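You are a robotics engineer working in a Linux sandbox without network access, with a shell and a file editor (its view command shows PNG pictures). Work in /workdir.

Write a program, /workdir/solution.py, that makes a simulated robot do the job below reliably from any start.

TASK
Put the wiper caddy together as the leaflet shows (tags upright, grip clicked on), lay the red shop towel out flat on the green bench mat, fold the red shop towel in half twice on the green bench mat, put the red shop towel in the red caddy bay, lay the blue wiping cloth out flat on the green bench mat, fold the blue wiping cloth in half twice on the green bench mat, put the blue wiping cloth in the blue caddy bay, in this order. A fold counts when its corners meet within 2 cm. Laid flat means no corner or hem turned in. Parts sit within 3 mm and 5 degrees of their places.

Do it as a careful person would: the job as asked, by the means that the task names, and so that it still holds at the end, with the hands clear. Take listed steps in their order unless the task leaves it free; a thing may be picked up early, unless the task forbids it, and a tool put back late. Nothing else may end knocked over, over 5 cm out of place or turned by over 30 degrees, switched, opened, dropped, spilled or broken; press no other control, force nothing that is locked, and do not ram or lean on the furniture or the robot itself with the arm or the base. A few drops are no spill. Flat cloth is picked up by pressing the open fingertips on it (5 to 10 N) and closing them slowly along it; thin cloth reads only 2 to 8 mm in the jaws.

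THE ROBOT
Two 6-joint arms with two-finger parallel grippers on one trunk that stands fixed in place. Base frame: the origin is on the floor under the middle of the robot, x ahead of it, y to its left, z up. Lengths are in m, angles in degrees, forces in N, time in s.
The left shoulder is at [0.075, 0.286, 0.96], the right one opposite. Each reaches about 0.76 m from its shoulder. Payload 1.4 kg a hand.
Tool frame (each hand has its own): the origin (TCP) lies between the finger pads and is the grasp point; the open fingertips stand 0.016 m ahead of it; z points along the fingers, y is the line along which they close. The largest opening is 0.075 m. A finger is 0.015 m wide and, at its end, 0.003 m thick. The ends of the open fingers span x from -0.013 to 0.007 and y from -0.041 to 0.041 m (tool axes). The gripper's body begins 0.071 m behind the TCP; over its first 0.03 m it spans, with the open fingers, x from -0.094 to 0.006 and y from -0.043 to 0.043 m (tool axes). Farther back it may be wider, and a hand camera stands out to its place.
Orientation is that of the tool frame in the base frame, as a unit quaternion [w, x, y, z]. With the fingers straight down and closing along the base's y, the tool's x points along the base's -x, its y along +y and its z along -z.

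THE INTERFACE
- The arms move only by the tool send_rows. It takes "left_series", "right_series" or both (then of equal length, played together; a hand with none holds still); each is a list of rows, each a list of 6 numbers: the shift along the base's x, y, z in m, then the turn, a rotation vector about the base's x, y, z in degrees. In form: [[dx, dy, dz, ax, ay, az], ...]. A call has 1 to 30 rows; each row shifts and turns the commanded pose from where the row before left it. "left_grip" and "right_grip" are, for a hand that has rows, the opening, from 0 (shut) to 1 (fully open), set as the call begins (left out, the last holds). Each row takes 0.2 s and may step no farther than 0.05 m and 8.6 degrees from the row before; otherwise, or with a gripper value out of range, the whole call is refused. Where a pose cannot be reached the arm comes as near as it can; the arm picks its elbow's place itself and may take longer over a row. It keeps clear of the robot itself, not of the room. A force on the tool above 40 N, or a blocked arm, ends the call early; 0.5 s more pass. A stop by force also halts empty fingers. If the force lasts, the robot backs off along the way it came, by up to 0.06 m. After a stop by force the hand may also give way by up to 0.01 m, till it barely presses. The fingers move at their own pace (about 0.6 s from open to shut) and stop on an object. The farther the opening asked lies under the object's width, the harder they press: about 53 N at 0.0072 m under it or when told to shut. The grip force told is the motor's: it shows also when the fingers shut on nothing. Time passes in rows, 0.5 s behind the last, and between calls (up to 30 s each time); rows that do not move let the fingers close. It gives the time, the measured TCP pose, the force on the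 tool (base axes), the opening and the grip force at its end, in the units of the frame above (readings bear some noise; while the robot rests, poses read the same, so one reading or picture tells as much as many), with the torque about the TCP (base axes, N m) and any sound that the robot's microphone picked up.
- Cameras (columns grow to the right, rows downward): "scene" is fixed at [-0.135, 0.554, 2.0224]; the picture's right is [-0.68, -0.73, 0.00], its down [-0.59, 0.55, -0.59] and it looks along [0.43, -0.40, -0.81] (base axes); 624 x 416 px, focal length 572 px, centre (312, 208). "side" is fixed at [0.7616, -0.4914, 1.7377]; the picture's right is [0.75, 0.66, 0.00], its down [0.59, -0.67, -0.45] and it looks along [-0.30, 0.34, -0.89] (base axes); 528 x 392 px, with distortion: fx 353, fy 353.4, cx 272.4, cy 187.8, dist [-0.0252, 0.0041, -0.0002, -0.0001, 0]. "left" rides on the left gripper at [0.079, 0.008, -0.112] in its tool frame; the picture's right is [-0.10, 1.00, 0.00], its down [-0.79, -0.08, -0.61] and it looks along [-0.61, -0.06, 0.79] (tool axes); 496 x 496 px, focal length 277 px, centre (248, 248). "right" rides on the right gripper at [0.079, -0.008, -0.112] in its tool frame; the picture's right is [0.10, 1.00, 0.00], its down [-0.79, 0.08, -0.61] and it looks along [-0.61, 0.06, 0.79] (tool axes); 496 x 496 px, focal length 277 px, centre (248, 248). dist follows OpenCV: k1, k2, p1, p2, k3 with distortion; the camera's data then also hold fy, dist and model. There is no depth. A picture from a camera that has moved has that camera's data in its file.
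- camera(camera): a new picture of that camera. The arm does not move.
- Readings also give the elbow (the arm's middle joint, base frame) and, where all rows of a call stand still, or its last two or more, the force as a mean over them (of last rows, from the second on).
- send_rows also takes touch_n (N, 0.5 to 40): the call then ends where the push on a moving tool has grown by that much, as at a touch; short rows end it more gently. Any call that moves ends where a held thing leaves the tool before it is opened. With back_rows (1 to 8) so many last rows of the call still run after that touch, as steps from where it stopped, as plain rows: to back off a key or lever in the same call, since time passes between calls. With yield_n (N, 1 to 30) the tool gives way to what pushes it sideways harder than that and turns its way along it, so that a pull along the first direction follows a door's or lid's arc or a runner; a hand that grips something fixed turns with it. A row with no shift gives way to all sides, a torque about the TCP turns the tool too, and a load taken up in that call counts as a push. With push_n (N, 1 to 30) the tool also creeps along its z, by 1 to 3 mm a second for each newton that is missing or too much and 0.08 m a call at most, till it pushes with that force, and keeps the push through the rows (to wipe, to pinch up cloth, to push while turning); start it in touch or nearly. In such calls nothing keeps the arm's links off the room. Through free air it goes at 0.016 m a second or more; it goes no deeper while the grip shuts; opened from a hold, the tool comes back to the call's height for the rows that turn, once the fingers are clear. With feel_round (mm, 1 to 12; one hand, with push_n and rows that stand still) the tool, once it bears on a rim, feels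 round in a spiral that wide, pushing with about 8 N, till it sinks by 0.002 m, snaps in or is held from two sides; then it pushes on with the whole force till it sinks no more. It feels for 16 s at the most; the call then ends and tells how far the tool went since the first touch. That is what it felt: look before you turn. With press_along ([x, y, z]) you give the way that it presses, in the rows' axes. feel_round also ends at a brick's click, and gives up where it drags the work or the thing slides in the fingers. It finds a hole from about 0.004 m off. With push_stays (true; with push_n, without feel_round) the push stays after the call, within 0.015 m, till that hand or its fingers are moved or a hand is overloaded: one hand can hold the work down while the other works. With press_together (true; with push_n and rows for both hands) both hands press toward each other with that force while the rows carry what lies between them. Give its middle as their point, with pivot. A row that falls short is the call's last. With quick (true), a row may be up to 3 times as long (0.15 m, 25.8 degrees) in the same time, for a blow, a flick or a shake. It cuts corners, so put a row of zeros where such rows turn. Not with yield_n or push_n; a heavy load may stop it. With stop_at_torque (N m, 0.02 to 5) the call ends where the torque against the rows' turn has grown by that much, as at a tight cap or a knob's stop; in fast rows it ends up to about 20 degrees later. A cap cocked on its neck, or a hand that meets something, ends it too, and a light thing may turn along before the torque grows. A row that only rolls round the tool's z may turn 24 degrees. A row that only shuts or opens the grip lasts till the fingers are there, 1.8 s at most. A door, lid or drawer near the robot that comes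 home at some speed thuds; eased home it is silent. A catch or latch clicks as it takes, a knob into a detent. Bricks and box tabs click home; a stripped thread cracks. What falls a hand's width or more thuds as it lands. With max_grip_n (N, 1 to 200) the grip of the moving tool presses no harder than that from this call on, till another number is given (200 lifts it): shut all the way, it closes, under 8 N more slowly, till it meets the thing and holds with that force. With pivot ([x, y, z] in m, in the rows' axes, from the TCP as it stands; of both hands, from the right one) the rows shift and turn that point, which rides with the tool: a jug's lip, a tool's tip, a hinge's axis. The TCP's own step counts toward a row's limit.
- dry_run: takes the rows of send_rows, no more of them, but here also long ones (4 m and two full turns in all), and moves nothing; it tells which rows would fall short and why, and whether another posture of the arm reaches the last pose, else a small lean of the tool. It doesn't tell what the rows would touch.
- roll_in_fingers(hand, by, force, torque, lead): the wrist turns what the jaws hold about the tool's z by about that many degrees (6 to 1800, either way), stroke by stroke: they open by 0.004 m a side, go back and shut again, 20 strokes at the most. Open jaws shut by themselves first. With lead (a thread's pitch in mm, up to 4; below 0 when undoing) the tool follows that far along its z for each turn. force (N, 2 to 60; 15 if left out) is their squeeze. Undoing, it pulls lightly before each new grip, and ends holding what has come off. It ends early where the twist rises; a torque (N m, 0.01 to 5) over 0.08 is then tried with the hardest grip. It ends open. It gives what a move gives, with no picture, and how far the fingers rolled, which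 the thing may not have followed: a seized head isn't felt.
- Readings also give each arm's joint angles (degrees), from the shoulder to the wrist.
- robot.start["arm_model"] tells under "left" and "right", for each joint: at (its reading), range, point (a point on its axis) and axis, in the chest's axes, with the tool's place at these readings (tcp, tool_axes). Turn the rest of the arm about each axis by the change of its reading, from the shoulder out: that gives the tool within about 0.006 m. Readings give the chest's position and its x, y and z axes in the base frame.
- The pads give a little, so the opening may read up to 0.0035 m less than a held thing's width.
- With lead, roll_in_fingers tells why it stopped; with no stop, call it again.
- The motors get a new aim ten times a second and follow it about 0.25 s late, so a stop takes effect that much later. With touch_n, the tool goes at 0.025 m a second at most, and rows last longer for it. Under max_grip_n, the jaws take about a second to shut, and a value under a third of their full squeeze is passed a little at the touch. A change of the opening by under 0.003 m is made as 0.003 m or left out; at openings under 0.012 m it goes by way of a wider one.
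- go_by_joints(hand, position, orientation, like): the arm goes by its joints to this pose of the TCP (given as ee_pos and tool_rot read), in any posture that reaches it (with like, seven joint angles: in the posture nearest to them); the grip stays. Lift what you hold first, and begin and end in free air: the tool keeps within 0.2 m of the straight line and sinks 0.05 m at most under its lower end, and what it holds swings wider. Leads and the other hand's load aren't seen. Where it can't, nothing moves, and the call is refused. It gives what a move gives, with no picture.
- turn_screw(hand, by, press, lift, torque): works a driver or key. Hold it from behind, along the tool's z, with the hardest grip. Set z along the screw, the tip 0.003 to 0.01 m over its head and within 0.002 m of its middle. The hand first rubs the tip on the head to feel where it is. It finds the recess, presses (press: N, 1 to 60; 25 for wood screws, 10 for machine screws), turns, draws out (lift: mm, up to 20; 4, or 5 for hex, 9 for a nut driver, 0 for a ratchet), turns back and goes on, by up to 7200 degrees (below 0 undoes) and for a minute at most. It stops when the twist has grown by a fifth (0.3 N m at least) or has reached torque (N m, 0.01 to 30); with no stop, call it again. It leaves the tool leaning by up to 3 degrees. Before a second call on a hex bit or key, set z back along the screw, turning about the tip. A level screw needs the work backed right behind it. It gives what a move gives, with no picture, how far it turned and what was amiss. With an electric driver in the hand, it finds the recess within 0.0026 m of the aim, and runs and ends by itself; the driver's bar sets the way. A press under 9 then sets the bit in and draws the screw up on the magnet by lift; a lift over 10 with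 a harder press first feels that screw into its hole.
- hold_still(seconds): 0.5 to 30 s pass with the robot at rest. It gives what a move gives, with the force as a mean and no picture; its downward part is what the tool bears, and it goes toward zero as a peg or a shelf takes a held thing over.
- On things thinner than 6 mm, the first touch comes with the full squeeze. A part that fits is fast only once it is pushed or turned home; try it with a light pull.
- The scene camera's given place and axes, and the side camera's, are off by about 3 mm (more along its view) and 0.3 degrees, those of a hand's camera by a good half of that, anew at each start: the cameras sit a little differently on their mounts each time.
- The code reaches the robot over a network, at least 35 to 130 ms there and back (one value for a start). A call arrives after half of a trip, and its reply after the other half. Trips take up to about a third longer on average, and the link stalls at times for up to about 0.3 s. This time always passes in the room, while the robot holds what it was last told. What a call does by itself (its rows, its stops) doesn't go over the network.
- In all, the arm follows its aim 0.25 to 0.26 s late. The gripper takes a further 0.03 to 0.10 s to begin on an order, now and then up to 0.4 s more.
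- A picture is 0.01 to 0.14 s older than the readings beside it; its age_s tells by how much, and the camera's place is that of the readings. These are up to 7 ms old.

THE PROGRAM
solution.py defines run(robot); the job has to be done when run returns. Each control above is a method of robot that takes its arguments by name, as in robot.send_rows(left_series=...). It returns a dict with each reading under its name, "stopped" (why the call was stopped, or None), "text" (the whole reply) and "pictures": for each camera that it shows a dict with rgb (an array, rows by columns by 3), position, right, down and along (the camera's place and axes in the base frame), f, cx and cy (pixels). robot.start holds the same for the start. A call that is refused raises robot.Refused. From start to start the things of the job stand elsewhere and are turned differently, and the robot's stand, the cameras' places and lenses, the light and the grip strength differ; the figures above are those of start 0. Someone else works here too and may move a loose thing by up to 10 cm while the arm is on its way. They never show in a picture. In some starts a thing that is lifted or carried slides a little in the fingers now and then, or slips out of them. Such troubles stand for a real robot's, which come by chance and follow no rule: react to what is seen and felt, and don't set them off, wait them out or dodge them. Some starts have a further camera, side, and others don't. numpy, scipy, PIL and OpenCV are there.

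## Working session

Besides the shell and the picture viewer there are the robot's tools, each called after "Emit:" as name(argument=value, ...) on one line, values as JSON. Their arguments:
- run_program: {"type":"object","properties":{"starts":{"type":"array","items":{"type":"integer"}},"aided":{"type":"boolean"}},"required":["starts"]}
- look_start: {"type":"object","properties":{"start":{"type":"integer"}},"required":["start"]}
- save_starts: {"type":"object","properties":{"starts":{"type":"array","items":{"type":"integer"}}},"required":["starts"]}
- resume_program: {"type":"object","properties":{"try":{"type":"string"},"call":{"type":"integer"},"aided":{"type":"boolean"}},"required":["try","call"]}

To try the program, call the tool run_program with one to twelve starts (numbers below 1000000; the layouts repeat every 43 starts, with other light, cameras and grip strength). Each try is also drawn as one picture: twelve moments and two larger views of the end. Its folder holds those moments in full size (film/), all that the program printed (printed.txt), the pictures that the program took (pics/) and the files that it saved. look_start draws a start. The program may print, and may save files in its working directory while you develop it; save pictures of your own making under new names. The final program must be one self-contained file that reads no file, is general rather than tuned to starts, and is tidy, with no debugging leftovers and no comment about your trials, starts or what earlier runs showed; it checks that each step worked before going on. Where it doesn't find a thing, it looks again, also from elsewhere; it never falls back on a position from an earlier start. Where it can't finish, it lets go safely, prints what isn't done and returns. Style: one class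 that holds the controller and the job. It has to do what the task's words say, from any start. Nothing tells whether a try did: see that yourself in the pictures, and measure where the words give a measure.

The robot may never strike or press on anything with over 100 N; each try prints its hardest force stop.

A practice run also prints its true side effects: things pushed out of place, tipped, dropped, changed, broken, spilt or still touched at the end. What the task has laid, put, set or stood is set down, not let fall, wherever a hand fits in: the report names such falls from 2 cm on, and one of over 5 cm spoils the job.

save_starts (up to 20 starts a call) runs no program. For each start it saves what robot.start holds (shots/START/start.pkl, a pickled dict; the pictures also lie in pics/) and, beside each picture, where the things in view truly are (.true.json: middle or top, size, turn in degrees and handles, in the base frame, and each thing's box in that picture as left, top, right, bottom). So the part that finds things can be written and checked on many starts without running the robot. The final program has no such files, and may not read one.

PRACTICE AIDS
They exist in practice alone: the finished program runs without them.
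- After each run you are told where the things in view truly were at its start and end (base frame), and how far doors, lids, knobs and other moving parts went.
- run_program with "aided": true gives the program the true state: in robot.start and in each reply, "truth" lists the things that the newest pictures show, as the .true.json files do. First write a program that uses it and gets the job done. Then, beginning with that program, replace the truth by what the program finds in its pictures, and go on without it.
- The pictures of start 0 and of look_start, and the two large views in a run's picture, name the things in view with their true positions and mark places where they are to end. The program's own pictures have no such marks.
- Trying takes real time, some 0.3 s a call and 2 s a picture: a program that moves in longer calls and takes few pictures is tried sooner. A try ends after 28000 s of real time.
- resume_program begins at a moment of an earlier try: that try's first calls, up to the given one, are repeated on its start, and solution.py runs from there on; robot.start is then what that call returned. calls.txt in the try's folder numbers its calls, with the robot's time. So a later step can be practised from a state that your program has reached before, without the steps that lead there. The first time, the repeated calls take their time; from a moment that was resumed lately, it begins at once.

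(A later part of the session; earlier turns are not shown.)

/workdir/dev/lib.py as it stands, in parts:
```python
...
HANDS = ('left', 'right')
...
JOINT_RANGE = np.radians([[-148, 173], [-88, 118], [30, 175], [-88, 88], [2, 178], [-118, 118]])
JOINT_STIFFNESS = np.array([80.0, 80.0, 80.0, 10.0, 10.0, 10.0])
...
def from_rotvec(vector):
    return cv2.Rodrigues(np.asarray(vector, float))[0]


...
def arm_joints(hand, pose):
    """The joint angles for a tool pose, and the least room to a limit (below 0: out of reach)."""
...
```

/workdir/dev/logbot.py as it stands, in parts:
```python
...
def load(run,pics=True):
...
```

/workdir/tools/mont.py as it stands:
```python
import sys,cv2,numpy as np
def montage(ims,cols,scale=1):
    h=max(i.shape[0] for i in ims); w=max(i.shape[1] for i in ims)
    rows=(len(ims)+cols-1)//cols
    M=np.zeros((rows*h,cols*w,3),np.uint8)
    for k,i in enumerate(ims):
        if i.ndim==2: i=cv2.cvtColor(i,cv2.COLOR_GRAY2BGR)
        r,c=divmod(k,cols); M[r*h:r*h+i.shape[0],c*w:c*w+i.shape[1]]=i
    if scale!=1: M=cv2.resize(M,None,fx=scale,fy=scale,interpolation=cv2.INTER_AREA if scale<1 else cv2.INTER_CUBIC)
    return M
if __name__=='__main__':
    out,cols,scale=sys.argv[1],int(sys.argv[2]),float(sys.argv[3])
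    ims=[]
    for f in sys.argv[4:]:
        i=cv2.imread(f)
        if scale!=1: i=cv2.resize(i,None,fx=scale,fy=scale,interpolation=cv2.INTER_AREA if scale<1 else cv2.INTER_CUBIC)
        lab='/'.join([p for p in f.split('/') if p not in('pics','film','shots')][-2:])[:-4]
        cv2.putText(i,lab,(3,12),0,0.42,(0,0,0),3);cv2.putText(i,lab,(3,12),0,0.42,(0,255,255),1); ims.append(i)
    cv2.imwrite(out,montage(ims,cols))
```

```bash
cd /workdir; awk '/^15[6-9] |^16[0-7] |^27[0-9] |^28[0-9] /{print} />>/{print}' runs/046_start87/dev.txt | cut -c1-175; head -c 600 runs/046_start87/calls.txt; cat dev/logbot.py; ls runs/046_start87
```

```text
156 hover 15r 4s t=278 | l [-28.3, 128.2, 36.8] e[1.2, -1.6, 2.1] F[-0.6, 0.2, 0.0] op 35.9/0 | r [-10.5, -115.7, 35.2] e[-2.0, -0.4, 0.2] F[-0.2, 0.1, -0.2] op 35.9/0 {'max_g
157 press 7r 4s t=280 | l [-30.0, 129.8, 19.7] e[15.9, -10.6, 16.6] F[0.7, -1.2, 8.8] op 35.9/0 | r [-9.6, -117.3, 21.6] e[7.9, 4.0, 17.2] F[-0.4, -0.4, 8.5] op 35.9/0  
158 pinch 1r 22s t=285 | l [-36.7, 130.9, 19.7] e[8.6, -9.6, 16.1] F[-0.4, -0.3, 7.9] op 2.1/54 | r [-8.7, -116.7, 21.9] e[8.8, 4.6, 17.5] F[0.0, 0.7, 8.7] op 2.9/7  
159 pinch 3r 5s t=286 | l [-30.5, 126.8, 48.5] e[-1.9, -3.4, -2.5] F[0.7, -0.9, -1.6] op 2.1/54 | r [-12.0, -116.5, 47.7] e[-4.2, 0.3, -3.2] F[0.7, 0.4, 0.1] op 2.9/6  
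160 follow 11r 10s t=289 | l [-132.8, 142.4, 158.8] e[0.4, -3.1, 0.9] F[1.3, -1.5, -0.4] op 2.1/54 | r [-133.5, -107.6, 156.2] e[-0.2, 4.0, -1.2] F[2.0, 1.4, 0.3] op 2.9/6  
162 follow 12r 16s t=293 | l [76.0, 125.3, 38.7] e[41.4, -18.6, 19.0] F[-21.3, 5.4, 15.5] op 2.3/54 | r [29.3, -112.0, 24.8] e[-4.1, 0.2, -1.7] F[2.7, 0.8, -1.6] op 2.9/7  
163 follow 2r 4s t=294 | l [70.7, 124.5, 28.6] e[36.1, -15.3, 5.6] F[-2.7, 0.3, 0.5] op 16.1/0 | r [29.4, -110.3, 27.3] e[-4.8, -2.5, -2.1] F[-0.1, -0.9, -0.4] op 15.8/0  STOP
    >> ['stopped in row 2 (left hand): the force on the tool passed its limit at 46 N (the readings are from after the stop); the commanded pose is now the measured one']
164 follow 6r 4s t=296 | l [68.9, 134.8, 124.3] e[15.9, -4.2, 6.0] F[2.6, -0.3, 0.0] op 13.1/0 | r [50.6, -107.3, 116.8] e[-0.7, -0.6, -4.4] F[-2.8, -2.2, -0.5] op 15.8/0  
165 survey 10r 3s t=298 | l [-126.2, 127.9, 334.4] e[3.9, -1.9, 4.6] F[1.4, -1.6, 1.1] op 0.0/40 | r [-129.6, -128.6, 327.6] e[0.3, 1.3, -2.3] F[0.2, -0.5, -0.5] op 0.0/41  
166 look left support 196 innov [-0.   0.2 -0.2] [-0.06  0.05 -0.01] caddy [  39.8 -304.5] 0.14
167 look right support 180 innov [-0.6 -0.2 -0.2] [0.16 0.07 0.05] caddy [  40.1 -305.1] 0.06
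270 lift_off 4r 3s t=465 | r [138.5, -65.5, 79.0] e[-0.8, 3.3, -2.8] F[1.4, -0.5, -0.8] op 64.2/0 | l [126.7, 137.4, 80.3] e[-6.0, 0.0, 2.3] F[-2.4, 1.6, -0.1] op 63.5/0  
271 survey 10r 2s t=467 | l [-125.5, 128.5, 334.6] e[4.2, -2.0, 5.0] F[1.7, -0.5, 1.8] op 0.0/41 | r [-127.2, -128.8, 328.4] e[2.7, 1.5, -1.5] F[0.9, 0.2, -0.4] op 0.0/42  
274 look left support 149 innov [-0.4  0.7 -1.3] [0.08 0.15 0.12] caddy [  39.2 -305. ] -0.00
275 look right support 157 innov [-0.6  0.3  0.1] [ 0.14  0.   -0.09] caddy [  39.3 -305.2] 0.01
276 whole_cloth 9r 2s t=473 | l [42.6, 38.9, 277.0] e[21.9, -16.0, 13.5] F[-0.8, 0.1, -1.3] op 0.0/41 | r [-170.9, -434.9, 250.7] e[-0.8, 3.0, 0.7] F[-0.5, 1.0, 0.8] op 0.0/41
279 look left support 140 innov [ 5.5 -1.9  4.1] [-0.7  -1.27  0.06] caddy [  38.7 -303.6] -0.18
280 hover 13r 4s t=481 | l [-141.4, 179.0, 29.3] e[-24.7, 17.3, -9.8] F[0.3, -0.2, 0.5] op 0.0/41 | r [-125.0, -81.4, 36.3] e[0.9, 2.8, 2.3] F[0.6, 0.0, 0.6] op 0.0/42 {'max_g
281 press 5r 3s t=483 | l [-132.8, 162.7, 21.9] e[-27.9, 20.8, -5.2] F[2.8, -0.1, 4.0] op 0.0/41 | r [-128.2, -94.7, 21.5] e[1.4, 7.9, 9.2] F[1.0, 0.9, 7.6] op 0.0/42  
282 stroke 4r 4s t=484 | l [-139.1, 158.9, 22.2] e[-6.3, 19.3, -6.6] F[5.6, 1.9, 5.6] op 0.0/41 | r [-128.5, -105.3, 21.4] e[11.5, 28.8, 10.6] F[0.7, 4.5, 6.9] op 0.0/41  
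283 stroke 1r 2s t=485 | l [-139.2, 158.9, 22.2] e[-6.4, 19.4, -6.6] F[4.5, 2.0, 5.0] op 0.0/41 | r [-127.9, -109.1, 21.6] e[12.7, 30.6, 10.7] F[1.0, 6.2, 6.1] op 0.0/42  
284 lift_off 4r 2s t=486 | l [-165.1, 176.1, 73.1] e[-27.8, 19.2, -12.1] F[1.0, -0.2, -0.8] op 0.0/41 | r [-128.7, -107.3, 80.4] e[-0.9, 2.0, -1.2] F[0.3, -0.4, -0.2] op 0.0/4
285 survey 7r 2s t=488 | l [-150.4, 145.6, 306.4] e[-20.9, 15.1, -26.8] F[0.2, -0.2, -0.8] op 0.0/40 | r [-130.7, -126.3, 328.1] e[-0.4, 3.3, -1.9] F[-0.4, -1.6, -2.4] op 0.0/
    >> ['left hand out of reach, approached as far as the arm can: row 7 (row 7: joint 4 at its end (1 is at the shoulder); short by 0.014 m and 1.0 degrees)']
286 look left support 133 innov [ 2.1 -0.5  0.2] [ 0.   -0.25 -0.04] caddy [  39.2 -305. ] -0.03
287 look right support 159 innov [-0.3 -0.5  0.4] [ 0.08 -0.04 -0.15] caddy [  39.4 -305.2] 0.02
288 whole_cloth 9r 3s t=492 | l [21.6, 57.5, 268.0] e[2.2, -0.3, 1.4] F[-3.3, 1.4, -2.4] op 0.0/41 | r [-171.1, -435.0, 250.9] e[-0.5, 3.4, 1.0] F[-0.5, 0.7, -0.2] op 0.0/42  
289 look left support 132 innov [-2.7  1.6 -3. ] [0.28 0.21 0.1 ] caddy [  39.3 -305.2] -0.03
1 2.4 s send_rows
2 2.5 s camera
3 2.7 s camera
4 5.5 s send_rows
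5 5.6 s camera
6 7.9 s send_rows
7 8.0 s camera
8 11.7 s send_rows
9 11.8 s camera
10 14.2 s send_rows
11 14.2 s camera
12 17.1 s send_rows
13 19.8 s send_rows
14 19.8 s camera
15 22.1 s send_rows
16 22.2 s camera
17 25.9 s send_rows
18 25.9 s camera
19 28.2 s send_rows
20 28.2 s camera
21 30.5 s send_rows
22 30.6 s camera
23 31.3 s camera
24 33.2 s send_rows
25 33.3 s camera
26 33.5 s camera
27 38.5 s send_rows
28 38.6 s camera
29 41.3 s hold_still
30 41.4 s camera
31 42.9 s send_rows
32 43.0 s camera
33 45.4 s send_rows
34 47.import pickle,time,numpy as np,cv2,os
class Log:
    """dev wrapper: records every call"""
    def __init__(s,robot):
        s._r=robot; s.start=robot.start; s.Refused=robot.Refused; s.n=0; s.f=open('log.pkl','wb'); s.t0=time.time()
        os.makedirs('im',exist_ok=True)
        s.truth={}
        s._rec('start',{},robot.start,0)
    def _rec(s,name,kw,r,dt):
        d=dict(r); P={}
        for c,p in (r.get('pictures') or {}).items():
            p=dict(p); fn='im/%04d_%s.png'%(s.n,c); cv2.imwrite(fn,p.pop('rgb')[...,::-1],[cv2.IMWRITE_PNG_COMPRESSION,1]); p['file']=fn; P[c]=p
        d['pictures']=P
        for t in r.get('truth') or []: s.truth[t['name']]=t
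        pickle.dump((s.n,name,kw,d,dt),s.f); s.f.flush()
    def __getattr__(s,name):
        fn=getattr(s._r,name)
        def call(**kw):
            t=time.time(); s.n+=1
            r=fn(**kw); s._rec(name,kw,r,time.time()-t); return r
        return call
def load(run,pics=True):
    out=[]
    with open(run+'/log.pkl','rb') as f:
        while True:
            try: e=pickle.load(f)
            except Exception: break
            if pics:
                for p in e[3]['pictures'].values(): p['rgb']=cv2.imread(run+'/'+p['file'])[...,::-1].copy()
            out.append(e)
    return out
calls.txt
cloths.pkl
dev.txt
film
film.png
im
log.pkl
pics
plans.pkl
printed.txt
solution.py
st
views.pkl
```

```bash
cd /workdir/dev; cat > /tmp/a.py <<'E'
import sys; sys.path.insert(0,'/workdir/dev')
from dv import *
from logbot import load
import glob
for run in sorted(glob.glob('/workdir/runs/046_*')):
    L=load(run,False); cmd={}; rows={h:[] for h in HANDS}
    for n,name,kw,r,dt in L:
        for h in HANDS:
            if h+'_ee_pos' not in r: continue
            rd=(np.array(r[h+'_ee_pos']),Rotation.from_quat(np.roll(r[h+'_tool_rot'],-1)).as_matrix())
            if h not in cmd or r.get('stopped') or h+' hand out of reach' in r['text']: cmd[h]=rd; rows[h].append((n,r['time'],None,None,None)); continue
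            mn=999
            for row in kw.get(h+'_series',[]):
                cmd[h]=(cmd[h][0]+row[:3],from_rotvec(np.radians(row[3:]))@cmd[h][1]); mn=min(mn,np.degrees(arm_joints(h,cmd[h])[0])[2])
            qc=np.degrees(arm_joints(h,cmd[h])[0]); qr=np.degrees(arm_joints(h,rd)[0])
            rows[h].append((n,r['time'],qc,qr-qc,np.array(r[h+'_ft_force']),mn))
    for h in HANDS:
        big=[x for x in rows[h] if x[2] is not None and abs(x[3][:3]).max()>2.5 and np.linalg.norm(x[4])<3]
        print(run[-8:],h,len(big),[x[0] for x in big][:14])
    if run.endswith('87'):
        for x in rows['left']:
            if x[2] is not None and (159<=x[0]<=166 or 268<=x[0]<=290): print(x[0],x[1],x[2].round(),x[3].round(1),x[4],round(x[5]))
print(np.degrees(JOINT_RANGE).round(),JOINT_STIFFNESS)
E
python3 /tmp/a.py
```

```text
start102 left 5 [192, 296, 299, 303, 363]
start102 right 1 [362]
start103 left 1 [178]
start103 right 0 []
start104 left 0 []
start104 right 4 [155, 260, 271, 310]
start105 left 99 [141, 142, 147, 151, 152, 155, 159, 164, 167, 170, 173, 174, 181, 182]
start105 right 47 [174, 182, 189, 197, 202, 205, 211, 212, 219, 222, 234, 240, 241, 244]
start107 left 110 [113, 115, 116, 119, 122, 123, 125, 128, 129, 132, 135, 136, 139, 142]
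start107 right 2 [189, 238]
start111 left 1 [216]
start111 right 0 []
start114 left 2 [155, 266]
start114 right 1 [139]
_start86 left 0 []
_start86 right 7 [140, 164, 255, 257, 273, 275, 276]
_start87 left 19 [164, 165, 193, 194, 195, 238, 239, 240, 241, 243, 250, 271, 276, 293]
_start87 right 7 [106, 134, 145, 244, 245, 246, 363]
159 286.5 [ 29.  30. 109.  29.  80. -52.] [ 0.3  1.1 -0.8  0.3 -0.6  0.1] [ 0.7 -0.9 -1.6] 109
160 289.4 [ 33.  -4. 126.  42.  73. -52.] [-0.   0.5 -0.2 -0.6 -0.6  0.2] [ 1.3 -1.5 -0.4] 97
162 292.8 [ 16.  74.  41.  85.  61. -73.] [ 0.4 -2.7 -1.4 -8.5 -0.6  5.2] [-21.3   5.4  15.5] 41
164 295.5 [ 18.  56.  50.  80.  66. -69.] [-0.2  0.6 -3.  -0.9 -0.3 -1.4] [ 2.6 -0.3  0. ] 40
165 298.2 [34.  6. 76. 84. 88. 18.] [ 0.   1.3 -2.6  1.1 -0.  -1.2] [ 1.4 -1.6  1.1] 58
268 460.6 [23. 56. 77. 38. 93. 33.] [ 0.2 -2.  -1.7  0.5 -0.4 -1.1] [-2.4  1.1  4.1] 76
269 463.2 [17. 68. 51. 45. 95. 27.] [ 0.8 -1.3 -1.4  4.6 -2.5 -1.5] [-7.3  1.4  5.3] 51
270 464.6 [17. 64. 41. 62. 92. 27.] [ 0.4  0.2 -1.5  1.2  0.1 -1.3] [-2.4  1.6 -0.1] 41
271 467.3 [34.  6. 77. 86. 88. 19.] [-0.   1.1 -3.  -0.2  0.1 -1.4] [ 1.7 -0.5  1.8] 54
273 470.1 [34.  6. 77. 86. 88. 19.] [-0.1  1.  -2.5 -0.3  0.  -1.3] [ 1.3 -0.4  0.6] 999
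276 473.2 [32. 44. 35. 85. 89.  6.] [ 0.2  0.8 -3.8 -5.7 -0.2 -1.1] [-0.8  0.1 -1.3] 35
278 476.0 [32. 44. 35. 85. 89.  6.] [ 0.2  0.9 -4.2 -6.4 -0.2 -1.1] [-4.2  2.  -2.8] 999
280 481.2 [ 22.  37. 116.  39.  82.  24.] [ 0.4 -1.  -0.6  1.   0.2 -1.1] [ 0.3 -0.2  0.5] 49
281 482.9 [ 24.  41. 112.  39.  82.  27.] [-0.2 -1.4 -0.5  2.5 -0.1 -1.5] [ 2.8 -0.1  4. ] 111
282 484.3 [ 26.  41. 114.  41.  79.  27.] [-0.9 -2.3 -1.3 -0.3  1.6 -1.6] [5.6 1.9 5.6] 112
283 485.1 [ 26.  41. 114.  41.  79.  27.] [-0.9 -2.3 -1.3 -0.3  1.6 -1.6] [4.5 2.  5. ] 114
284 486.5 [ 23.  35. 112.  54.  79.  23.] [ 0.3 -0.4 -0.3  0.9  0.3 -0.9] [ 1.  -0.2 -0.8] 112
288 491.5 [32. 42. 38. 82. 88.  5.] [-0.  -0.8  1.2 -1.4  0.2 -0.2] [-3.3  1.4 -2.4] 38
290 497.4 [ 23.  60.  60.  54.  88. -61.] [ 0.6 -2.3  3.7 -1.7  1.5  0.4] [-3.8  0.5  1.3] 39
_start88 left 3 [225, 248, 255]
_start88 right 4 [48, 81, 225, 369]
_start89 left 0 []
_start89 right 5 [88, 217, 275, 303, 385]
_start94 left 3 [174, 360, 362]
_start94 right 1 [173]
[[-148.  173.]
 [ -88.  118.]
 [  30.  175.]
 [ -88.   88.]
 [   2.  178.]
 [-118.  118.]] [80. 80. 80. 10. 10. 10.]
```

```bash
cd /workdir; sed -n '/def set_fingers/,$p' src/20_core.py; awk '/^14[0-9] |^15[0-5] /{print}' runs/046_start105/dev.txt | grep -v look | cut -c1-170
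```

```text
    def set_fingers(self, openings, rows=1, **options):
        return self.send({hand: [self.command[hand]] * rows for hand in openings}, openings, **options)

    def park_pose(self, hand):
        return self.reach_down(hand, at_height(self.shoulder(hand) + 0.24 * toward(35 * SIDE[hand]), 0.25))

    def park(self, *hands):
        self.move({hand: self.park_pose(hand) for hand in hands})

    # ------------------------------------------------------------ seeing

    @staticmethod
    def given_camera(picture):
        axes = np.array([picture['right'], picture['down'], picture['along']], float).T
        return np.array(picture['position'], float), Rotation.from_matrix(axes).as_matrix()

    def make_view(self, name, picture):
        """A picture with its colour masks and the best known place of its camera."""
        lens = picture.get('dist')
        if self.gains[name] is None:
            self.gains[name] = white_balance(picture['rgb'])
        image = picture['rgb'].astype(np.float32) * (1 if self.gains[name] is None else self.gains[name])
        view = {'name': name, 'image': image, **colour_masks(image),
                'focus': np.array([picture['f'], picture.get('fy', picture['f'])], float),
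                'centre': np.array([picture['cx'], picture['cy']], float) - 0.5,
                'lens': np.zeros(2) if lens is None else np.array(lens[:2], float)}
        if name in HANDS:
            view['tool'] = self.to_bench(name, compose(self.given_camera(picture), inverse(self.mount[name])))
            view['camera'] = compose(view['tool'], shifted(self.mount[name], self.mount_shift[name]))
        else:
            view['camera'] = self.fixed[name] or compose(inverse(self.bench), self.given_camera(picture))
        balls = [ball for hand in HANDS if hand != name for ball in zip(*self.balls(hand, self.pose(hand)))]
        view['clear'] = 1 - hidden_pixels(view, self.opening(name) if name in HANDS else 0, balls)
        return view

    def picture(self, name):
        return self.make_view(name, self.robot.camera(camera=name)['pictures'][name])

    def look(self, hand):
        """A picture from a hand, placed by the mat and the caddy in it; the arm's error is learnt from that.
        If it shows the mat far from where that is expected, the arm is given time to settle."""
        if length(self.read_pose(hand)[0] - self.command[hand][0]) > 0.016:
            self.command[hand] = self.read_pose(hand)
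        terms = np.kron(np.eye(2), self.bench[1].T) @ error_terms(hand, self.read_pose(hand), self.play[hand])
        for patience in (2, 3, 4, 0):
            view = self.picture(hand)
            fits = []
            for doubt in (self.doubt[hand], self.doubt[hand] + np.diag(ERROR_SPREAD ** 2)):
                if not fits or fits[0]['strays'] > 0.2 * fits[0]['support']:
                    covariance = terms @ doubt @ terms.T + np.diag(POSE_NOISE ** 2)
                    fits.append({'doubt': doubt, 'covariance': covariance, **self.register(view, view['tool'][0], covariance)})
            fit = fits[-1] if fits[-1]['support'] > 1.15 * fits[0]['support'] + 25 else fits[0]
            if fit is fits[0] or not patience:
                break
            say('ASTRAY', [(f['support'], f['strays']) for f in fits], np.degrees(fit['twist'][3:]).round(1))
            self.note(self.robot.hold_still(seconds=patience))
        spread = fit['doubt'] @ terms.T
        gain = np.linalg.solve(np.eye(6) + fit['information'] @ fit['covariance'], fit['information'])
        self.error[hand] = self.error[hand] + spread @ np.linalg.solve(fit['covariance'], fit['twist'])
        self.doubt[hand] = fit['doubt'] - spread @ ((gain + gain.T) / 2) @ spread.T
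        self.caddy = fit['caddy']
        return {**view, 'tool': nudged(view['tool'], fit['twist']), 'camera': fit['camera'], 'caddy moved': fit['caddy moved'], 'support': fit['support']}

    def open_edges(self, view, colour):
        """The outline points of a colour that the caddy's walls and parts do not cause."""
        pixels = outline_points(view, view[colour])
        if self.caddy is None or not len(pixels):
            return pixels
        parts = covered(view, [box_corners(place, PART_SIZE[name]) for name, place in self.parts.items()])
        pixels = pixels[sample(parts, pixels) == 0]
        at_rim = carried(inverse(self.caddy), on_plane(view, pixels, CADDY_TOP))[:, :2]
        outside = (abs(at_rim) - CADDY_HALF).max(1)
        return pixels[outside > 0.015] if colour == 'green' else pixels[outside < -0.012]

    def register(self, view, about, covariance):
        """Fit the camera's place, and the caddy's, to the edges of the mat and the bays' coloured floors.
        The fit also tells how many of the mat's edge points support it, and how many stray."""
        edges = {colour: self.open_edges(view, colour) for colour in ['green'] + self.empty_bays}

        def places(x):
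            return nudged(view['camera'], x[:6], about), self.caddy and nudged(self.caddy, np.array([x[6], x[7], 0, 0, 0, x[8]]))

        def misfit(x):
            camera, caddy = places(x)
            off = [rectangle_misfit(view, edges['green'], camera, (MAT_TOP * Z, np.eye(3)), MAT_HALF)]
            return np.concatenate(off + [rectangle_misfit(view, edges[colour], camera, bay_floor(caddy, colour), PATCH_HALF) + 0.2
                                         for colour in self.empty_bays if caddy])

        joint = np.diag(np.r_[np.zeros(6), 0.002, 0.002, 0.01] ** 2)
        joint[:6, :6] = covariance
        widest = max(4.0, 1.5 * view['focus'][0] * np.sqrt(np.diag(covariance)[3:].max()))
        scales = np.r_[np.geomspace(widest, 0.7, int(4 * np.log(widest / 0.7))), 0.7]
        x, information, off = robust_fit(misfit, joint, scales)
        if (abs(off) < 1).sum() < 40:
            x, information = 0 * x, 0 * information
        on_mat, on_floors = np.split(abs(off) < 1.5, [len(edges['green'])])
        loose = information[6:, 6:] + np.linalg.inv(joint[6:, 6:])
        return {'twist': x[:6], 'camera': places(x)[0], 'caddy': places(x)[1], 'support': on_mat.sum(), 'strays': (~on_mat).sum(),
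                'information': information[:6, :6] - information[:6, 6:] @ np.linalg.solve(loose, information[6:, :6]),
                'caddy moved': (~on_floors).sum() > on_floors.sum() + 25}

    @staticmethod
    def match_rectangles(views, rectangles, low, high, yaws):
        """The level pose that best lays coloured rectangles (colour, x of the middle, half size)
        over what the views show, and the share of them that is seen."""
        step = 0.006
        grid = level_grid(low, high, step, PATCH_TOP)
        seen = {colour: np.max([sample(view[colour], project(view, grid)) for view in views], 0).astype(np.float32)
                for colour, _, _ in rectangles}
        around = level_grid([-0.27, -0.27], [0.271, 0.271], step, 0.0)
        best = None
        for yaw in yaws:
            score = 0
            for colour, middle, half in rectangles:
                off = (abs((around @ turn(Z, yaw))[..., :2] - [middle, 0]) - half).max(-1)
                kernel = (off < 0) - 0.5 * ((off >= 0) & (off < 0.025))
                score = score + cv2.filter2D(seen[colour], -1, kernel / (off < 0).sum(), borderType=cv2.BORDER_CONSTANT)
            if best is None or score.max() > best[0]:
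                best = score.max(), at_height(grid.reshape(-1, 3)[score.argmax()], 0.0), turn(Z, yaw)
        return best[1:], best[0] / len(rectangles)

    def find_mat(self):
        """Set the bench frame on the green mat."""
        views = [self.picture(name) for name in self.fixed]
        for attempt in range(4):
            mat, share = self.match_rectangles(views, [('green', 0.0, MAT_HALF)], (0.0, -0.9), (1.0, 0.9), range(-42, 43, 3))
            if share > 0.75:
                break
            hand = HANDS[attempt % 2]
            self.move({hand: self.reach_down(hand, [0.35, 0.1 * SIDE[hand] * (attempt // 2 * 2 + 1), 0.36])})
            views.append(self.picture(hand))
            self.park(hand)
        else:
            raise RuntimeError('the green mat is not to be seen')
        edges = [outline_points(view, view['green'], 2) for view in views]

        def place(x):
            return nudged(mat, np.array([x[0], x[1], 0, 0, 0, x[2]]))

        def misfit(x):
            return np.concatenate([rectangle_misfit(view, pixels, view['camera'], shifted(place(x), MAT_TOP * Z), MAT_HALF)
                                   for view, pixels in zip(views, edges)])

        self.bench = compose(self.bench, place(robust_fit(misfit, np.diag([0.02, 0.02, 0.05]) ** 2, [8, 6, 4, 4])[0]))

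    def find_caddy(self):
        """Find the caddy by the coloured floors of its bays; gives a view of it."""
        bays = [(colour, x, PATCH_HALF) for colour, x in BAY_X.items()]
        for target in ((0.02, -0.25, 0), (0.1, -0.36, 0), (0.0, -0.14, 0)):
            self.fly({'right': self.view_pose('right', target, 0.46, 0, 14)})
            self.caddy = None
            caddy, share = self.match_rectangles([self.look('right')], bays, (-0.35, -0.7), (0.45, 0.7), range(-180, 180, 4))
            if share > 0.6:
                self.caddy = caddy
                return self.look('right')
        raise RuntimeError('the caddy is not to be seen')

    def view_pose(self, hand, target, distance, yaw=None, slant=8.0):
        """A pose from which the hand's camera sees the target clear of the fingers, slant degrees off plumb."""
        target = np.asarray(target, float)
        yaw = self.bearing(hand, target) if yaw is None else yaw
        sight = turn(Y, -14) @ Z
        for lean in sorted(range(-45, 70, 3), key=abs):
            rotation = turn(toward(self.bearing(hand, target) - 90), lean) @ hand_rotation(yaw, slant - 14)
            pose = target - rotation @ (distance * sight + self.mount[hand][0]), rotation
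            if self.room(hand, pose) > 3 and length((pose[0] - self.shoulder(hand))[:2]) > NEAREST_REACH + 0.02:
                return pose
        return self.reach_down(hand, target + (distance - 0.1) * Z)

    def calibrate(self):
        """Find the mat and the caddy, and learn each arm's and each camera's error from pictures of them."""
        self.park(*HANDS)
        self.find_mat()
        views = []
        for hand in HANDS:
            ahead = self.bearing(hand, np.zeros(3))
            for target, distance, yaw, slant in (((0, 0, 0), 0.46, 0, 14), ((0.02, 0, 0), 0.36, 55, 14),
                                                 ((-0.03, 0, 0), 0.34, -55, 14), ((0, 0.12 * SIDE[hand], 0), 0.36, 0, 35)):
                self.move({hand: self.view_pose(hand, target, distance, ahead + yaw, slant)})
                views.append(self.look(hand))
            if hand == 'left':
                self.park(hand)
        views = [views[0], views[4], self.find_caddy()]
        self.park('right')
        for name in self.fixed:
            view = self.picture(name)
            fit = self.register(view, view['camera'][0], np.diag([0.012] * 3 + [0.008] * 3) ** 2)
            self.fixed[name] = view['camera'] = fit['camera']
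            views.append(view)
        self.leaflet = search_leaflet(views)

140 lay_out 1r 6s t=246 | l [115.6, 130.8, 28.2] e[20.9, -11.4, 26.2] F[0.0, -0.2, 0.1] op 40.1/0 | r [120.9, -118.4, 25.3] e[26.6, 11.1, 23.8] F[1.9, 1.7, 4.3] op 39.9/0
141 lift_off 4r 4s t=247 | l [92.4, 140.0, 61.1] e[-23.3, 9.8, -27.6] F[1.7, -0.9, -0.5] op 40.1/0 | r [120.6, -119.3, 83.1] e[-0.2, -0.8, -2.3] F[0.4, 0.8, 0.5] op 40.1/
142 survey 10r 3s t=250 | l [-150.6, 141.4, 305.3] e[-21.3, 10.5, -24.9] F[0.8, -0.9, -0.4] op 0.0/38 | r [-129.4, -132.3, 326.9] e[-0.0, -1.4, -3.0] F[0.3, 0.1, -0.3] op
145 whole_cloth 8r 3s t=252 | l [6.9, 55.0, 263.6] e[-0.2, 0.6, 1.1] F[-3.4, 1.7, -1.5] op 0.0/39 | r [-167.8, -430.9, 249.5] e[0.6, 1.6, -0.5] F[-1.5, 0.3, -0.8] op 0.0/
147 hover 13r 4s t=256 | l [-58.5, 96.3, 38.2] e[0.3, -1.0, 2.4] F[-1.6, 1.7, 0.9] op 63.6/0 | r [-58.0, -85.6, 39.6] e[0.0, -1.0, 2.3] F[-1.3, -0.7, 1.3] op 63.8/0 {'max
148 press 7r 5s t=258 | l [-66.9, 101.7, 22.3] e[5.6, -1.9, 13.8] F[2.2, -1.3, 9.6] op 63.6/0 | r [-67.8, -86.1, 24.4] e[-0.5, -1.3, 18.4] F[-0.8, -0.6, 6.5] op 63.8/0  
149 stroke 9r 10s t=261 | l [-134.3, 107.9, 22.6] e[39.8, -18.1, 9.7] F[5.5, -1.2, 8.8] op 63.5/0 | r [-131.3, -91.0, 25.2] e[31.4, 10.3, 10.2] F[5.5, -0.3, 8.8] op 63.8/
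150 stroke 2r 3s t=262 | l [-141.0, 108.0, 22.7] e[41.9, -19.3, 9.9] F[6.1, -1.9, 9.9] op 63.5/0 | r [-138.8, -90.9, 25.0] e[34.7, 11.5, 10.0] F[7.7, 1.7, 10.8] op 63.8/0
151 lift_off 4r 3s t=263 | l [-141.6, 109.5, 82.1] e[-0.3, 1.6, -0.6] F[-0.4, 0.3, -0.9] op 63.6/0 | r [-139.2, -92.0, 83.7] e[-0.1, -1.3, -1.5] F[0.9, -0.1, 0.4] op 63.8
152 survey 7r 2s t=265 | l [-130.7, 130.3, 328.8] e[-0.1, 1.0, -1.1] F[0.0, 1.2, -0.1] op 0.0/36 | r [-127.5, -128.7, 330.0] e[3.1, 0.5, -0.0] F[1.4, 1.5, 1.4] op 0.0/39 
155 hover 11r 4s t=268 | r [97.5, -95.2, 40.1] e[2.2, 0.9, 4.8] F[-1.8, -0.8, -0.1] op 64.4/0 | l [77.7, 88.7, 41.8] e[0.0, -1.3, 6.8] F[1.1, -0.9, -0.3] op 64.0/0 {'max_
```

```bash
cd /workdir/dev; cat > /tmp/a.py <<'E'
import sys; sys.path.insert(0,'/workdir/dev')
from dv import *
from logbot import load
import glob
R=[]
for run in sorted(glob.glob('/workdir/runs/04[2456]_*')):
    L=load(run,False); cmd={}; prev={h:(999,0) for h in HANDS}; dead=set()
    if len(L)<100: continue
    for n,name,kw,r,dt in L:
        for h in HANDS:
            if h+'_ee_pos' not in r or h in dead: continue
            rd=(np.array(r[h+'_ee_pos']),Rotation.from_quat(np.roll(r[h+'_tool_rot'],-1)).as_matrix())
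            if h not in cmd: cmd[h]=rd; continue
            if r.get('stopped') or 'out of reach' in r['text']: dead.add(h); continue
            if h+'_series' not in kw: continue
            mn=999
            for row in kw.get(h+'_series',[]):
                cmd[h]=(cmd[h][0]+row[:3],from_rotvec(np.radians(row[3:]))@cmd[h][1]); q=np.degrees(arm_joints(h,cmd[h])[0]); mn=min(mn,q[2])
            qr=np.degrees(arm_joints(h,rd)[0])
            if rd[0][2]>L[0][3]['truth'][0].get('top',[0,0,0.75])[2]+0.05 or rd[0][2]>0.85: R.append((run[-12:],h,n,min(mn,prev[h][0]),q[2],q[3],(qr-q)[2],(qr-q)[3]))
            prev[h]=(mn,q[3])
for lo,hi in ((0,36),(36,40),(40,44),(44,48),(48,55),(55,65),(65,200)):
    a=np.array([x[6:] for x in R if lo<=x[3]<hi]); b=np.array([x[6:] for x in R if lo<=x[4]<hi])
    print(lo,hi,len(a),(abs(a[:,0])>2.3).mean().round(3),'| at end',len(b),(abs(b[:,0])>2.3).mean().round(3),(abs(b[:,1])>4).mean().round(3))
import collections
print(collections.Counter((x[0],x[1]) for x in R if abs(x[6])>2.3))
E
python3 /tmp/a.py
```

```text
0 36 762 0.11 | at end 266 0.244 0.045
36 40 629 0.089 | at end 394 0.132 0.008
40 44 517 0.064 | at end 417 0.11 0.002
44 48 387 0.031 | at end 340 0.056 0.003
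48 55 492 0.02 | at end 430 0.028 0.0
55 65 618 0.008 | at end 343 0.015 0.003
65 200 2933 0.004 | at end 4148 0.003 0.0
Counter({('/045_start45', 'left'): 16, ('046_start102', 'left'): 10, ('/045_start48', 'right'): 9, ('046_start104', 'right'): 9, ('/045_start43', 'left'): 8, ('/045_start44', 'right'): 8, ('046_start111', 'left'): 8, ('/046_start86', 'right'): 8, ('/046_start89', 'right'): 8, ('/044_start17', 'right'): 6, ('/044_start21', 'left'): 6, ('/045_start50', 'right'): 6, ('/046_start94', 'left'): 6, ('/042_start28', 'left'): 5, ('s/044_start2', 'left'): 5, ('/045_start52', 'right'): 5, ('/045_start52', 'left'): 5, ('/045_start53', 'right'): 5, ('/046_start88', 'right'): 5, ('/042_start25', 'left'): 4, ('/045_start44', 'left'): 4, ('/046_start88', 'left'): 4, ('s/042_start0', 'right'): 3, ('/042_start17', 'right'): 3, ('/042_start18', 'right'): 3, ('s/042_start3', 'right'): 3, ('/044_start17', 'left'): 3, ('/045_start43', 'right'): 3, ('/045_start45', 'right'): 3, ('046_start114', 'left'): 3, ('s/042_start0', 'left'): 2, ('/042_start27', 'right'): 2, ('/044_start19', 'right'): 2, ('/045_start53', 'left'): 2, ('046_start105', 'left'): 2, ('/046_start87', 'right'): 2, ('/046_start94', 'right'): 2, ('s/042_start1', 'left'): 1, ('/042_start16', 'left'): 1, ('/042_start17', 'left'): 1, ('/042_start21', 'right'): 1, ('/042_start28', 'right'): 1, ('s/042_start8', 'left'): 1, ('s/044_start0', 'left'): 1, ('s/044_start0', 'right'): 1, ('s/044_start1', 'left'): 1, ('s/044_start1', 'right'): 1, ('/044_start16', 'left'): 1, ('/044_start18', 'left'): 1, ('/044_start18', 'right'): 1, ('/044_start21', 'right'): 1, ('/044_start28', 'left'): 1, ('/045_start46', 'right'): 1, ('/045_start47', 'right'): 1, ('/045_start47', 'left'): 1, ('/045_start51', 'right'): 1, ('046_start102',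 'right'): 1, ('046_start103', 'left'): 1, ('046_start114', 'right'): 1, ('/046_start89', 'left'): 1})
```

```bash
cd /workdir; for a in 86:115:122 89:251:261 104:162:172 87:332:340; do IFS=: read s a b <<<$a; awk "/^TOP $a /{p=1} p&&/^(HANG top|STROKE o|TOP)|^[0-9]+ (press|stroke)/{print} /^TOP $b /{q=1} q&&/^HANG/{exit}" runs/046_start$s/dev.txt | sed -E 's/ op [0-9./]+//g; s/\] \[[ 0-9.]+\]$/]/' | cut -c1-190; echo; done
```

```text
TOP 115 red 0.0617 0.83 [[0, 1, 4, -1], [34, 4, 52, 13], [9, 6, 6, 6]] t=211
HANG top [[-178, 141, 1], [-151, -125, 9], [72, -127, 9], [65, 135, 3]]
117 press 7r 6s t=217 | r [54.3, -117.4, 18.7] e[6.1, 2.9, 9.5] F[1.3, 0.2, 2.5] | l [53.7, 125.6, 19.4] e[0.3, -6.4, 13.9] F[-0.1, -0.3, 3.8]  
STROKE on [array([-5., -1., -3.]), array([-2., -0., -1.])]
118 stroke 9r 11s t=220 | r [129.8, -101.7, 18.8] e[-2.6, -1.1, 2.0] F[-2.9, -0.8, -0.3] | l [106.3, 167.7, 18.9] e[-16.7, -9.7, 12.9] F[-6.4, -0.1, 4.8]  
STROKE off [array([10.,  2., -3.]), array([ 1.,  6., -1.])]
TOP 122 red 0.0720 0.95 [[-2, 1, 2, -2], [0, -1, 31, 0], [4, 8, 5, 3]] t=224
HANG top [[-174, 156, 1], [-144, -116, 8], [98, -108, 9], [100, 167, 4]]

TOP 251 blue 0.0620 0.84 [[-3, 6, -1, -1], [60, 4, 41, -2], [4, 22, 4, 10]] t=487
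HANG top [[-90, -130, 4], [-72, 132, 32], [141, 144, 3], [145, -131, 3]]
253 press 5r 4s t=494 | l [-57.2, 129.0, 21.3] e[3.4, -3.3, 9.9] F[2.3, -2.1, 4.5] | r [-79.3, -122.3, 19.6] e[6.1, 1.9, 7.8] F[1.0, 0.1, 6.2]  
STROKE on [array([ 1., -1.,  1.]), array([ 2., -1., -0.])]
254 stroke 9r 8s t=496 | l [-109.7, 151.5, 21.8] e[39.7, -19.4, 8.7] F[4.7, -1.1, 6.5] | r [-130.5, -107.4, 19.9] e[32.5, 8.6, 7.0] F[4.7, -0.3, 6.3]  
255 stroke 2r 3s t=497 | l [-118.6, 153.6, 21.9] e[43.5, -22.6, 8.8] F[5.8, -1.5, 7.9] | r [-136.9, -105.4, 20.0] e[33.1, 9.1, 7.1] F[5.6, -0.6, 7.3]  
STROKE off [array([ 4., -3.,  2.]), array([1., 4., 0.])]
TOP 261 blue 0.0724 0.95 [[1, 3, 0, 0], [3, 8, -3, 1], [8, 18, 4, 2]] t=504
HANG top [[-143, -112, 3], [-148, 152, 11], [126, 167, 3], [134, -109, 5]]

TOP 162 red 0.0617 0.82 [[2, 2, 8, -2], [39, 17, 43, 28], [18, 6, 13, 6]] t=332
HANG top [[154, -114, 3], [164, 114, 14], [-64, 166, 13], [-67, -95, 13]]
164 press 6r 3s t=338 | l [-50.0, 126.5, 21.3] e[1.6, 2.3, 13.7] F[1.1, 0.5, 9.2] | r [-64.5, -51.0, 19.5] e[7.8, 4.1, 14.9] F[1.3, -0.3, 7.6]  
STROKE on [array([ 5.,  2., -1.]), array([ 3.,  0., -0.])]
165 stroke 10r 8s t=341 | l [-97.2, 123.8, 22.5] e[39.4, -10.8, 9.3] F[6.9, -0.6, 9.9] | r [-107.0, -68.5, 20.5] e[52.7, 29.9, 16.7] F[6.4, 2.6, 8.2]  
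166 stroke 2r 3s t=342 | l [-104.6, 123.6, 22.4] e[42.0, -11.5, 9.2] F[6.4, -1.5, 9.0] | r [-116.7, -70.6, 20.9] e[56.8, 33.7, 17.1] F[7.0, 1.7, 9.8]  
STROKE off [array([ 2., -3.,  0.]), array([5., 4., 1.])]
TOP 172 red 0.0725 0.96 [[3, 2, 3, 0], [11, 4, 3, 26], [18, 4, 5, 4]] t=349
HANG top [[156, -115, 3], [137, 115, 21], [-116, 158, 9], [-116, -114, 12]]

TOP 332 red 0.0607 0.8 [[8, -2, 0, 2], [51, -1, 42, 21], [11, 3, 8, 11]] t=572
HANG top [[76, -110, 3], [59, 145, 3], [-157, 144, 6], [-157, -132, 3]]
334 press 8r 6s t=578 | r [56.7, -71.1, 23.0] e[14.2, 12.0, 21.8] F[-1.0, 0.3, 7.5] | l [58.2, 100.2, 18.8] e[6.2, -4.2, 19.2] F[0.3, -1.2, 6.5]  
STROKE on [array([-1.,  1.,  2.]), array([-1.,  0., -2.])]
335 stroke 10r 9s t=580 | r [85.8, -96.5, 20.0] e[-48.0, 14.5, 11.6] F[-10.3, 0.1, 8.7] | l [122.3, 113.0, 17.4] e[-22.2, -3.2, 10.5] F[-6.7, 0.4, 3.0]  
336 stroke 2r 3s t=582 | r [96.7, -100.0, 19.7] e[-51.3, 15.9, 11.4] F[-12.3, 0.0, 9.2] | l [124.3, 112.9, 17.9] e[-19.9, -3.3, 11.1] F[-3.6, -0.2, 2.7]  
STROKE off [array([-20.,  -7.,  -2.]), array([ 7.,  4., -3.])]
TOP 340 red 0.0686 0.9 [[7, 0, 1, 3], [14, 3, 45, 10], [5, 7, 7, 20]] t=586
HANG top [[76, -102, 3], [119, 149, 3], [-135, 161, 5], [-143, -112, 4]]
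```

```bash
cd /workdir; for d in bak/*; do echo $d; grep -h -A1 '    def ' $d/50_fold.py 2>/dev/null | grep -v '^--' | paste - - | cut -c1-200 | grep -v -E 'fold_|scoop|stow|draw_out|plan_lay'; done; grep -l 'pull_taut\|def taut\|def mend' exp/*.py runs/*/solution.py 2>/dev/null | head -3; cat dev/ed.py; cat dev/go.sh; cat build.sh
```

```text
bak/src_044
    def lay_out(self, grips, way):	        """Lift the cloth by the ends of a hem, pull that taut, trail the cloth onto the mat
        def step(along, height, tilt=0, opening=0.0, force=None):	            poses = {}
    def stretch(self, tips, side):	        """Slide both corners of a hem outward to where they belong; tells whether the hands could reach them."""
        def step(along, height, tilt=0, stretch=0.012):	            return {hand: shifted(self.over_cloth(hand, (spine + along, 0.015 + SIDE[hand] * (width + stretch) / 2), height,
    def take_hems(self, colour, hem, ahead):	        """Pinch both hems of the strip with the left hand; gives the place, or None if that failed.
        def at(inside, height=0.0):	            return self.over_cloth('left', hem + inside * ahead, height, heading(ahead), 20)
        def step(along, height, tilt, stretch=0.012):	            return {'left': self.over_cloth('left', (middle[0] - (width + stretch) / 2, end - along), height, 0, 20, (45 - tilt) * Y),
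        def blade(inside, height, tilt, opening=0.05):	            rotation = tipped(-tilt * left) @ hand_rotation(heading(left) - 90)
        def step(y, height, tilt=0):	            point = carried(self.caddy, [BAY_X[cloth['colour']] - 0.003, y, 0])
bak/src_045
    def lay_out(self, cloth, grips, way):	        """Lift the cloth by the ends of a hem, pull that taut and trail the cloth onto the mat;
        def step(along, height, tilt=0, opening=0.0, force=None):	            poses = {}
    def unroll(self, tips, side):	        """Slide the cloth away from a hem, which brings that out if it is rolled under."""
    def stretch(self, tips, side):	        """Slide both corners of a hem outward to where they belong; tells whether the hands could reach them."""
    def spread(self, cloth):	        """Lay a cloth out flat on the mat; gives it as it then lies."""
        def step(along, height, tilt=0, stretch=0.012):	            return {hand: shifted(self.over_cloth(hand, (spine + along, 0.015 + SIDE[hand] * (width + stretch) / 2), height,
    def take_hems(self, colour, hem, ahead):	        """Pinch the hems of the strip with the right hand; gives the place, or None if that failed.
        def at(inside, height=0.0):	            return self.over_cloth('right', hem + inside * ahead, height, heading(ahead), 20)
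        def step(along, height, tilt, stretch=0.012):	            return {'right': self.over_cloth('right', (middle[0] - (width + stretch) / 2, end - along), height, 0, 20, -tilt * Y),
        def blade(inside, height, tilt, opening=0.05):	            rotation = tipped(-tilt * left) @ hand_rotation(heading(left) - 90)
        def step(y, height, tilt):	            point = carried(self.caddy, [BAY_X[cloth['colour']] - SCOOP_ASIDE, y, 0])
def sub(f,a,b,c=1):
    f='/workdir/'+f; s=open(f).read(); assert s.count(a)>=1,(f,a); open(f,'w').write(s.replace(a,b) if c==0 else s.replace(a,b,c))
def between(f,a,b,new):
    f='/workdir/'+f; s=open(f).read(); i=s.index(a); k=s.index(b,i) if b else len(s); open(f,'w').write(s[:i]+new+s[k:])
HEAD,PARTS,CORE,ASM,CLOTH,FOLD=['src/'+n+'.py' for n in '10_head 15_parts 20_core 30_assembly 40_cloth 50_fold'.split()]
cd /workdir; M=dev/m.py; grep -q "calibrate" exp/r.py && M=""
./build.sh "$@" exp/r.py $M && python3 dev/mock.py ${MS:-1} && ./build.sh "$@" exp/r.py dev/guard.py
#!/bin/bash
# usage: build.sh [experiment.py]   (no argument: the final program)
cd /workdir
if [ -n "$1" ]; then cat src/[1-8]*.py dev/devtail.py "$@" > solution.py; else cat src/*.py > solution.py; fi
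cat src/[1-8]*.py > dev/lib.py
python3 -m py_compile solution.py
```

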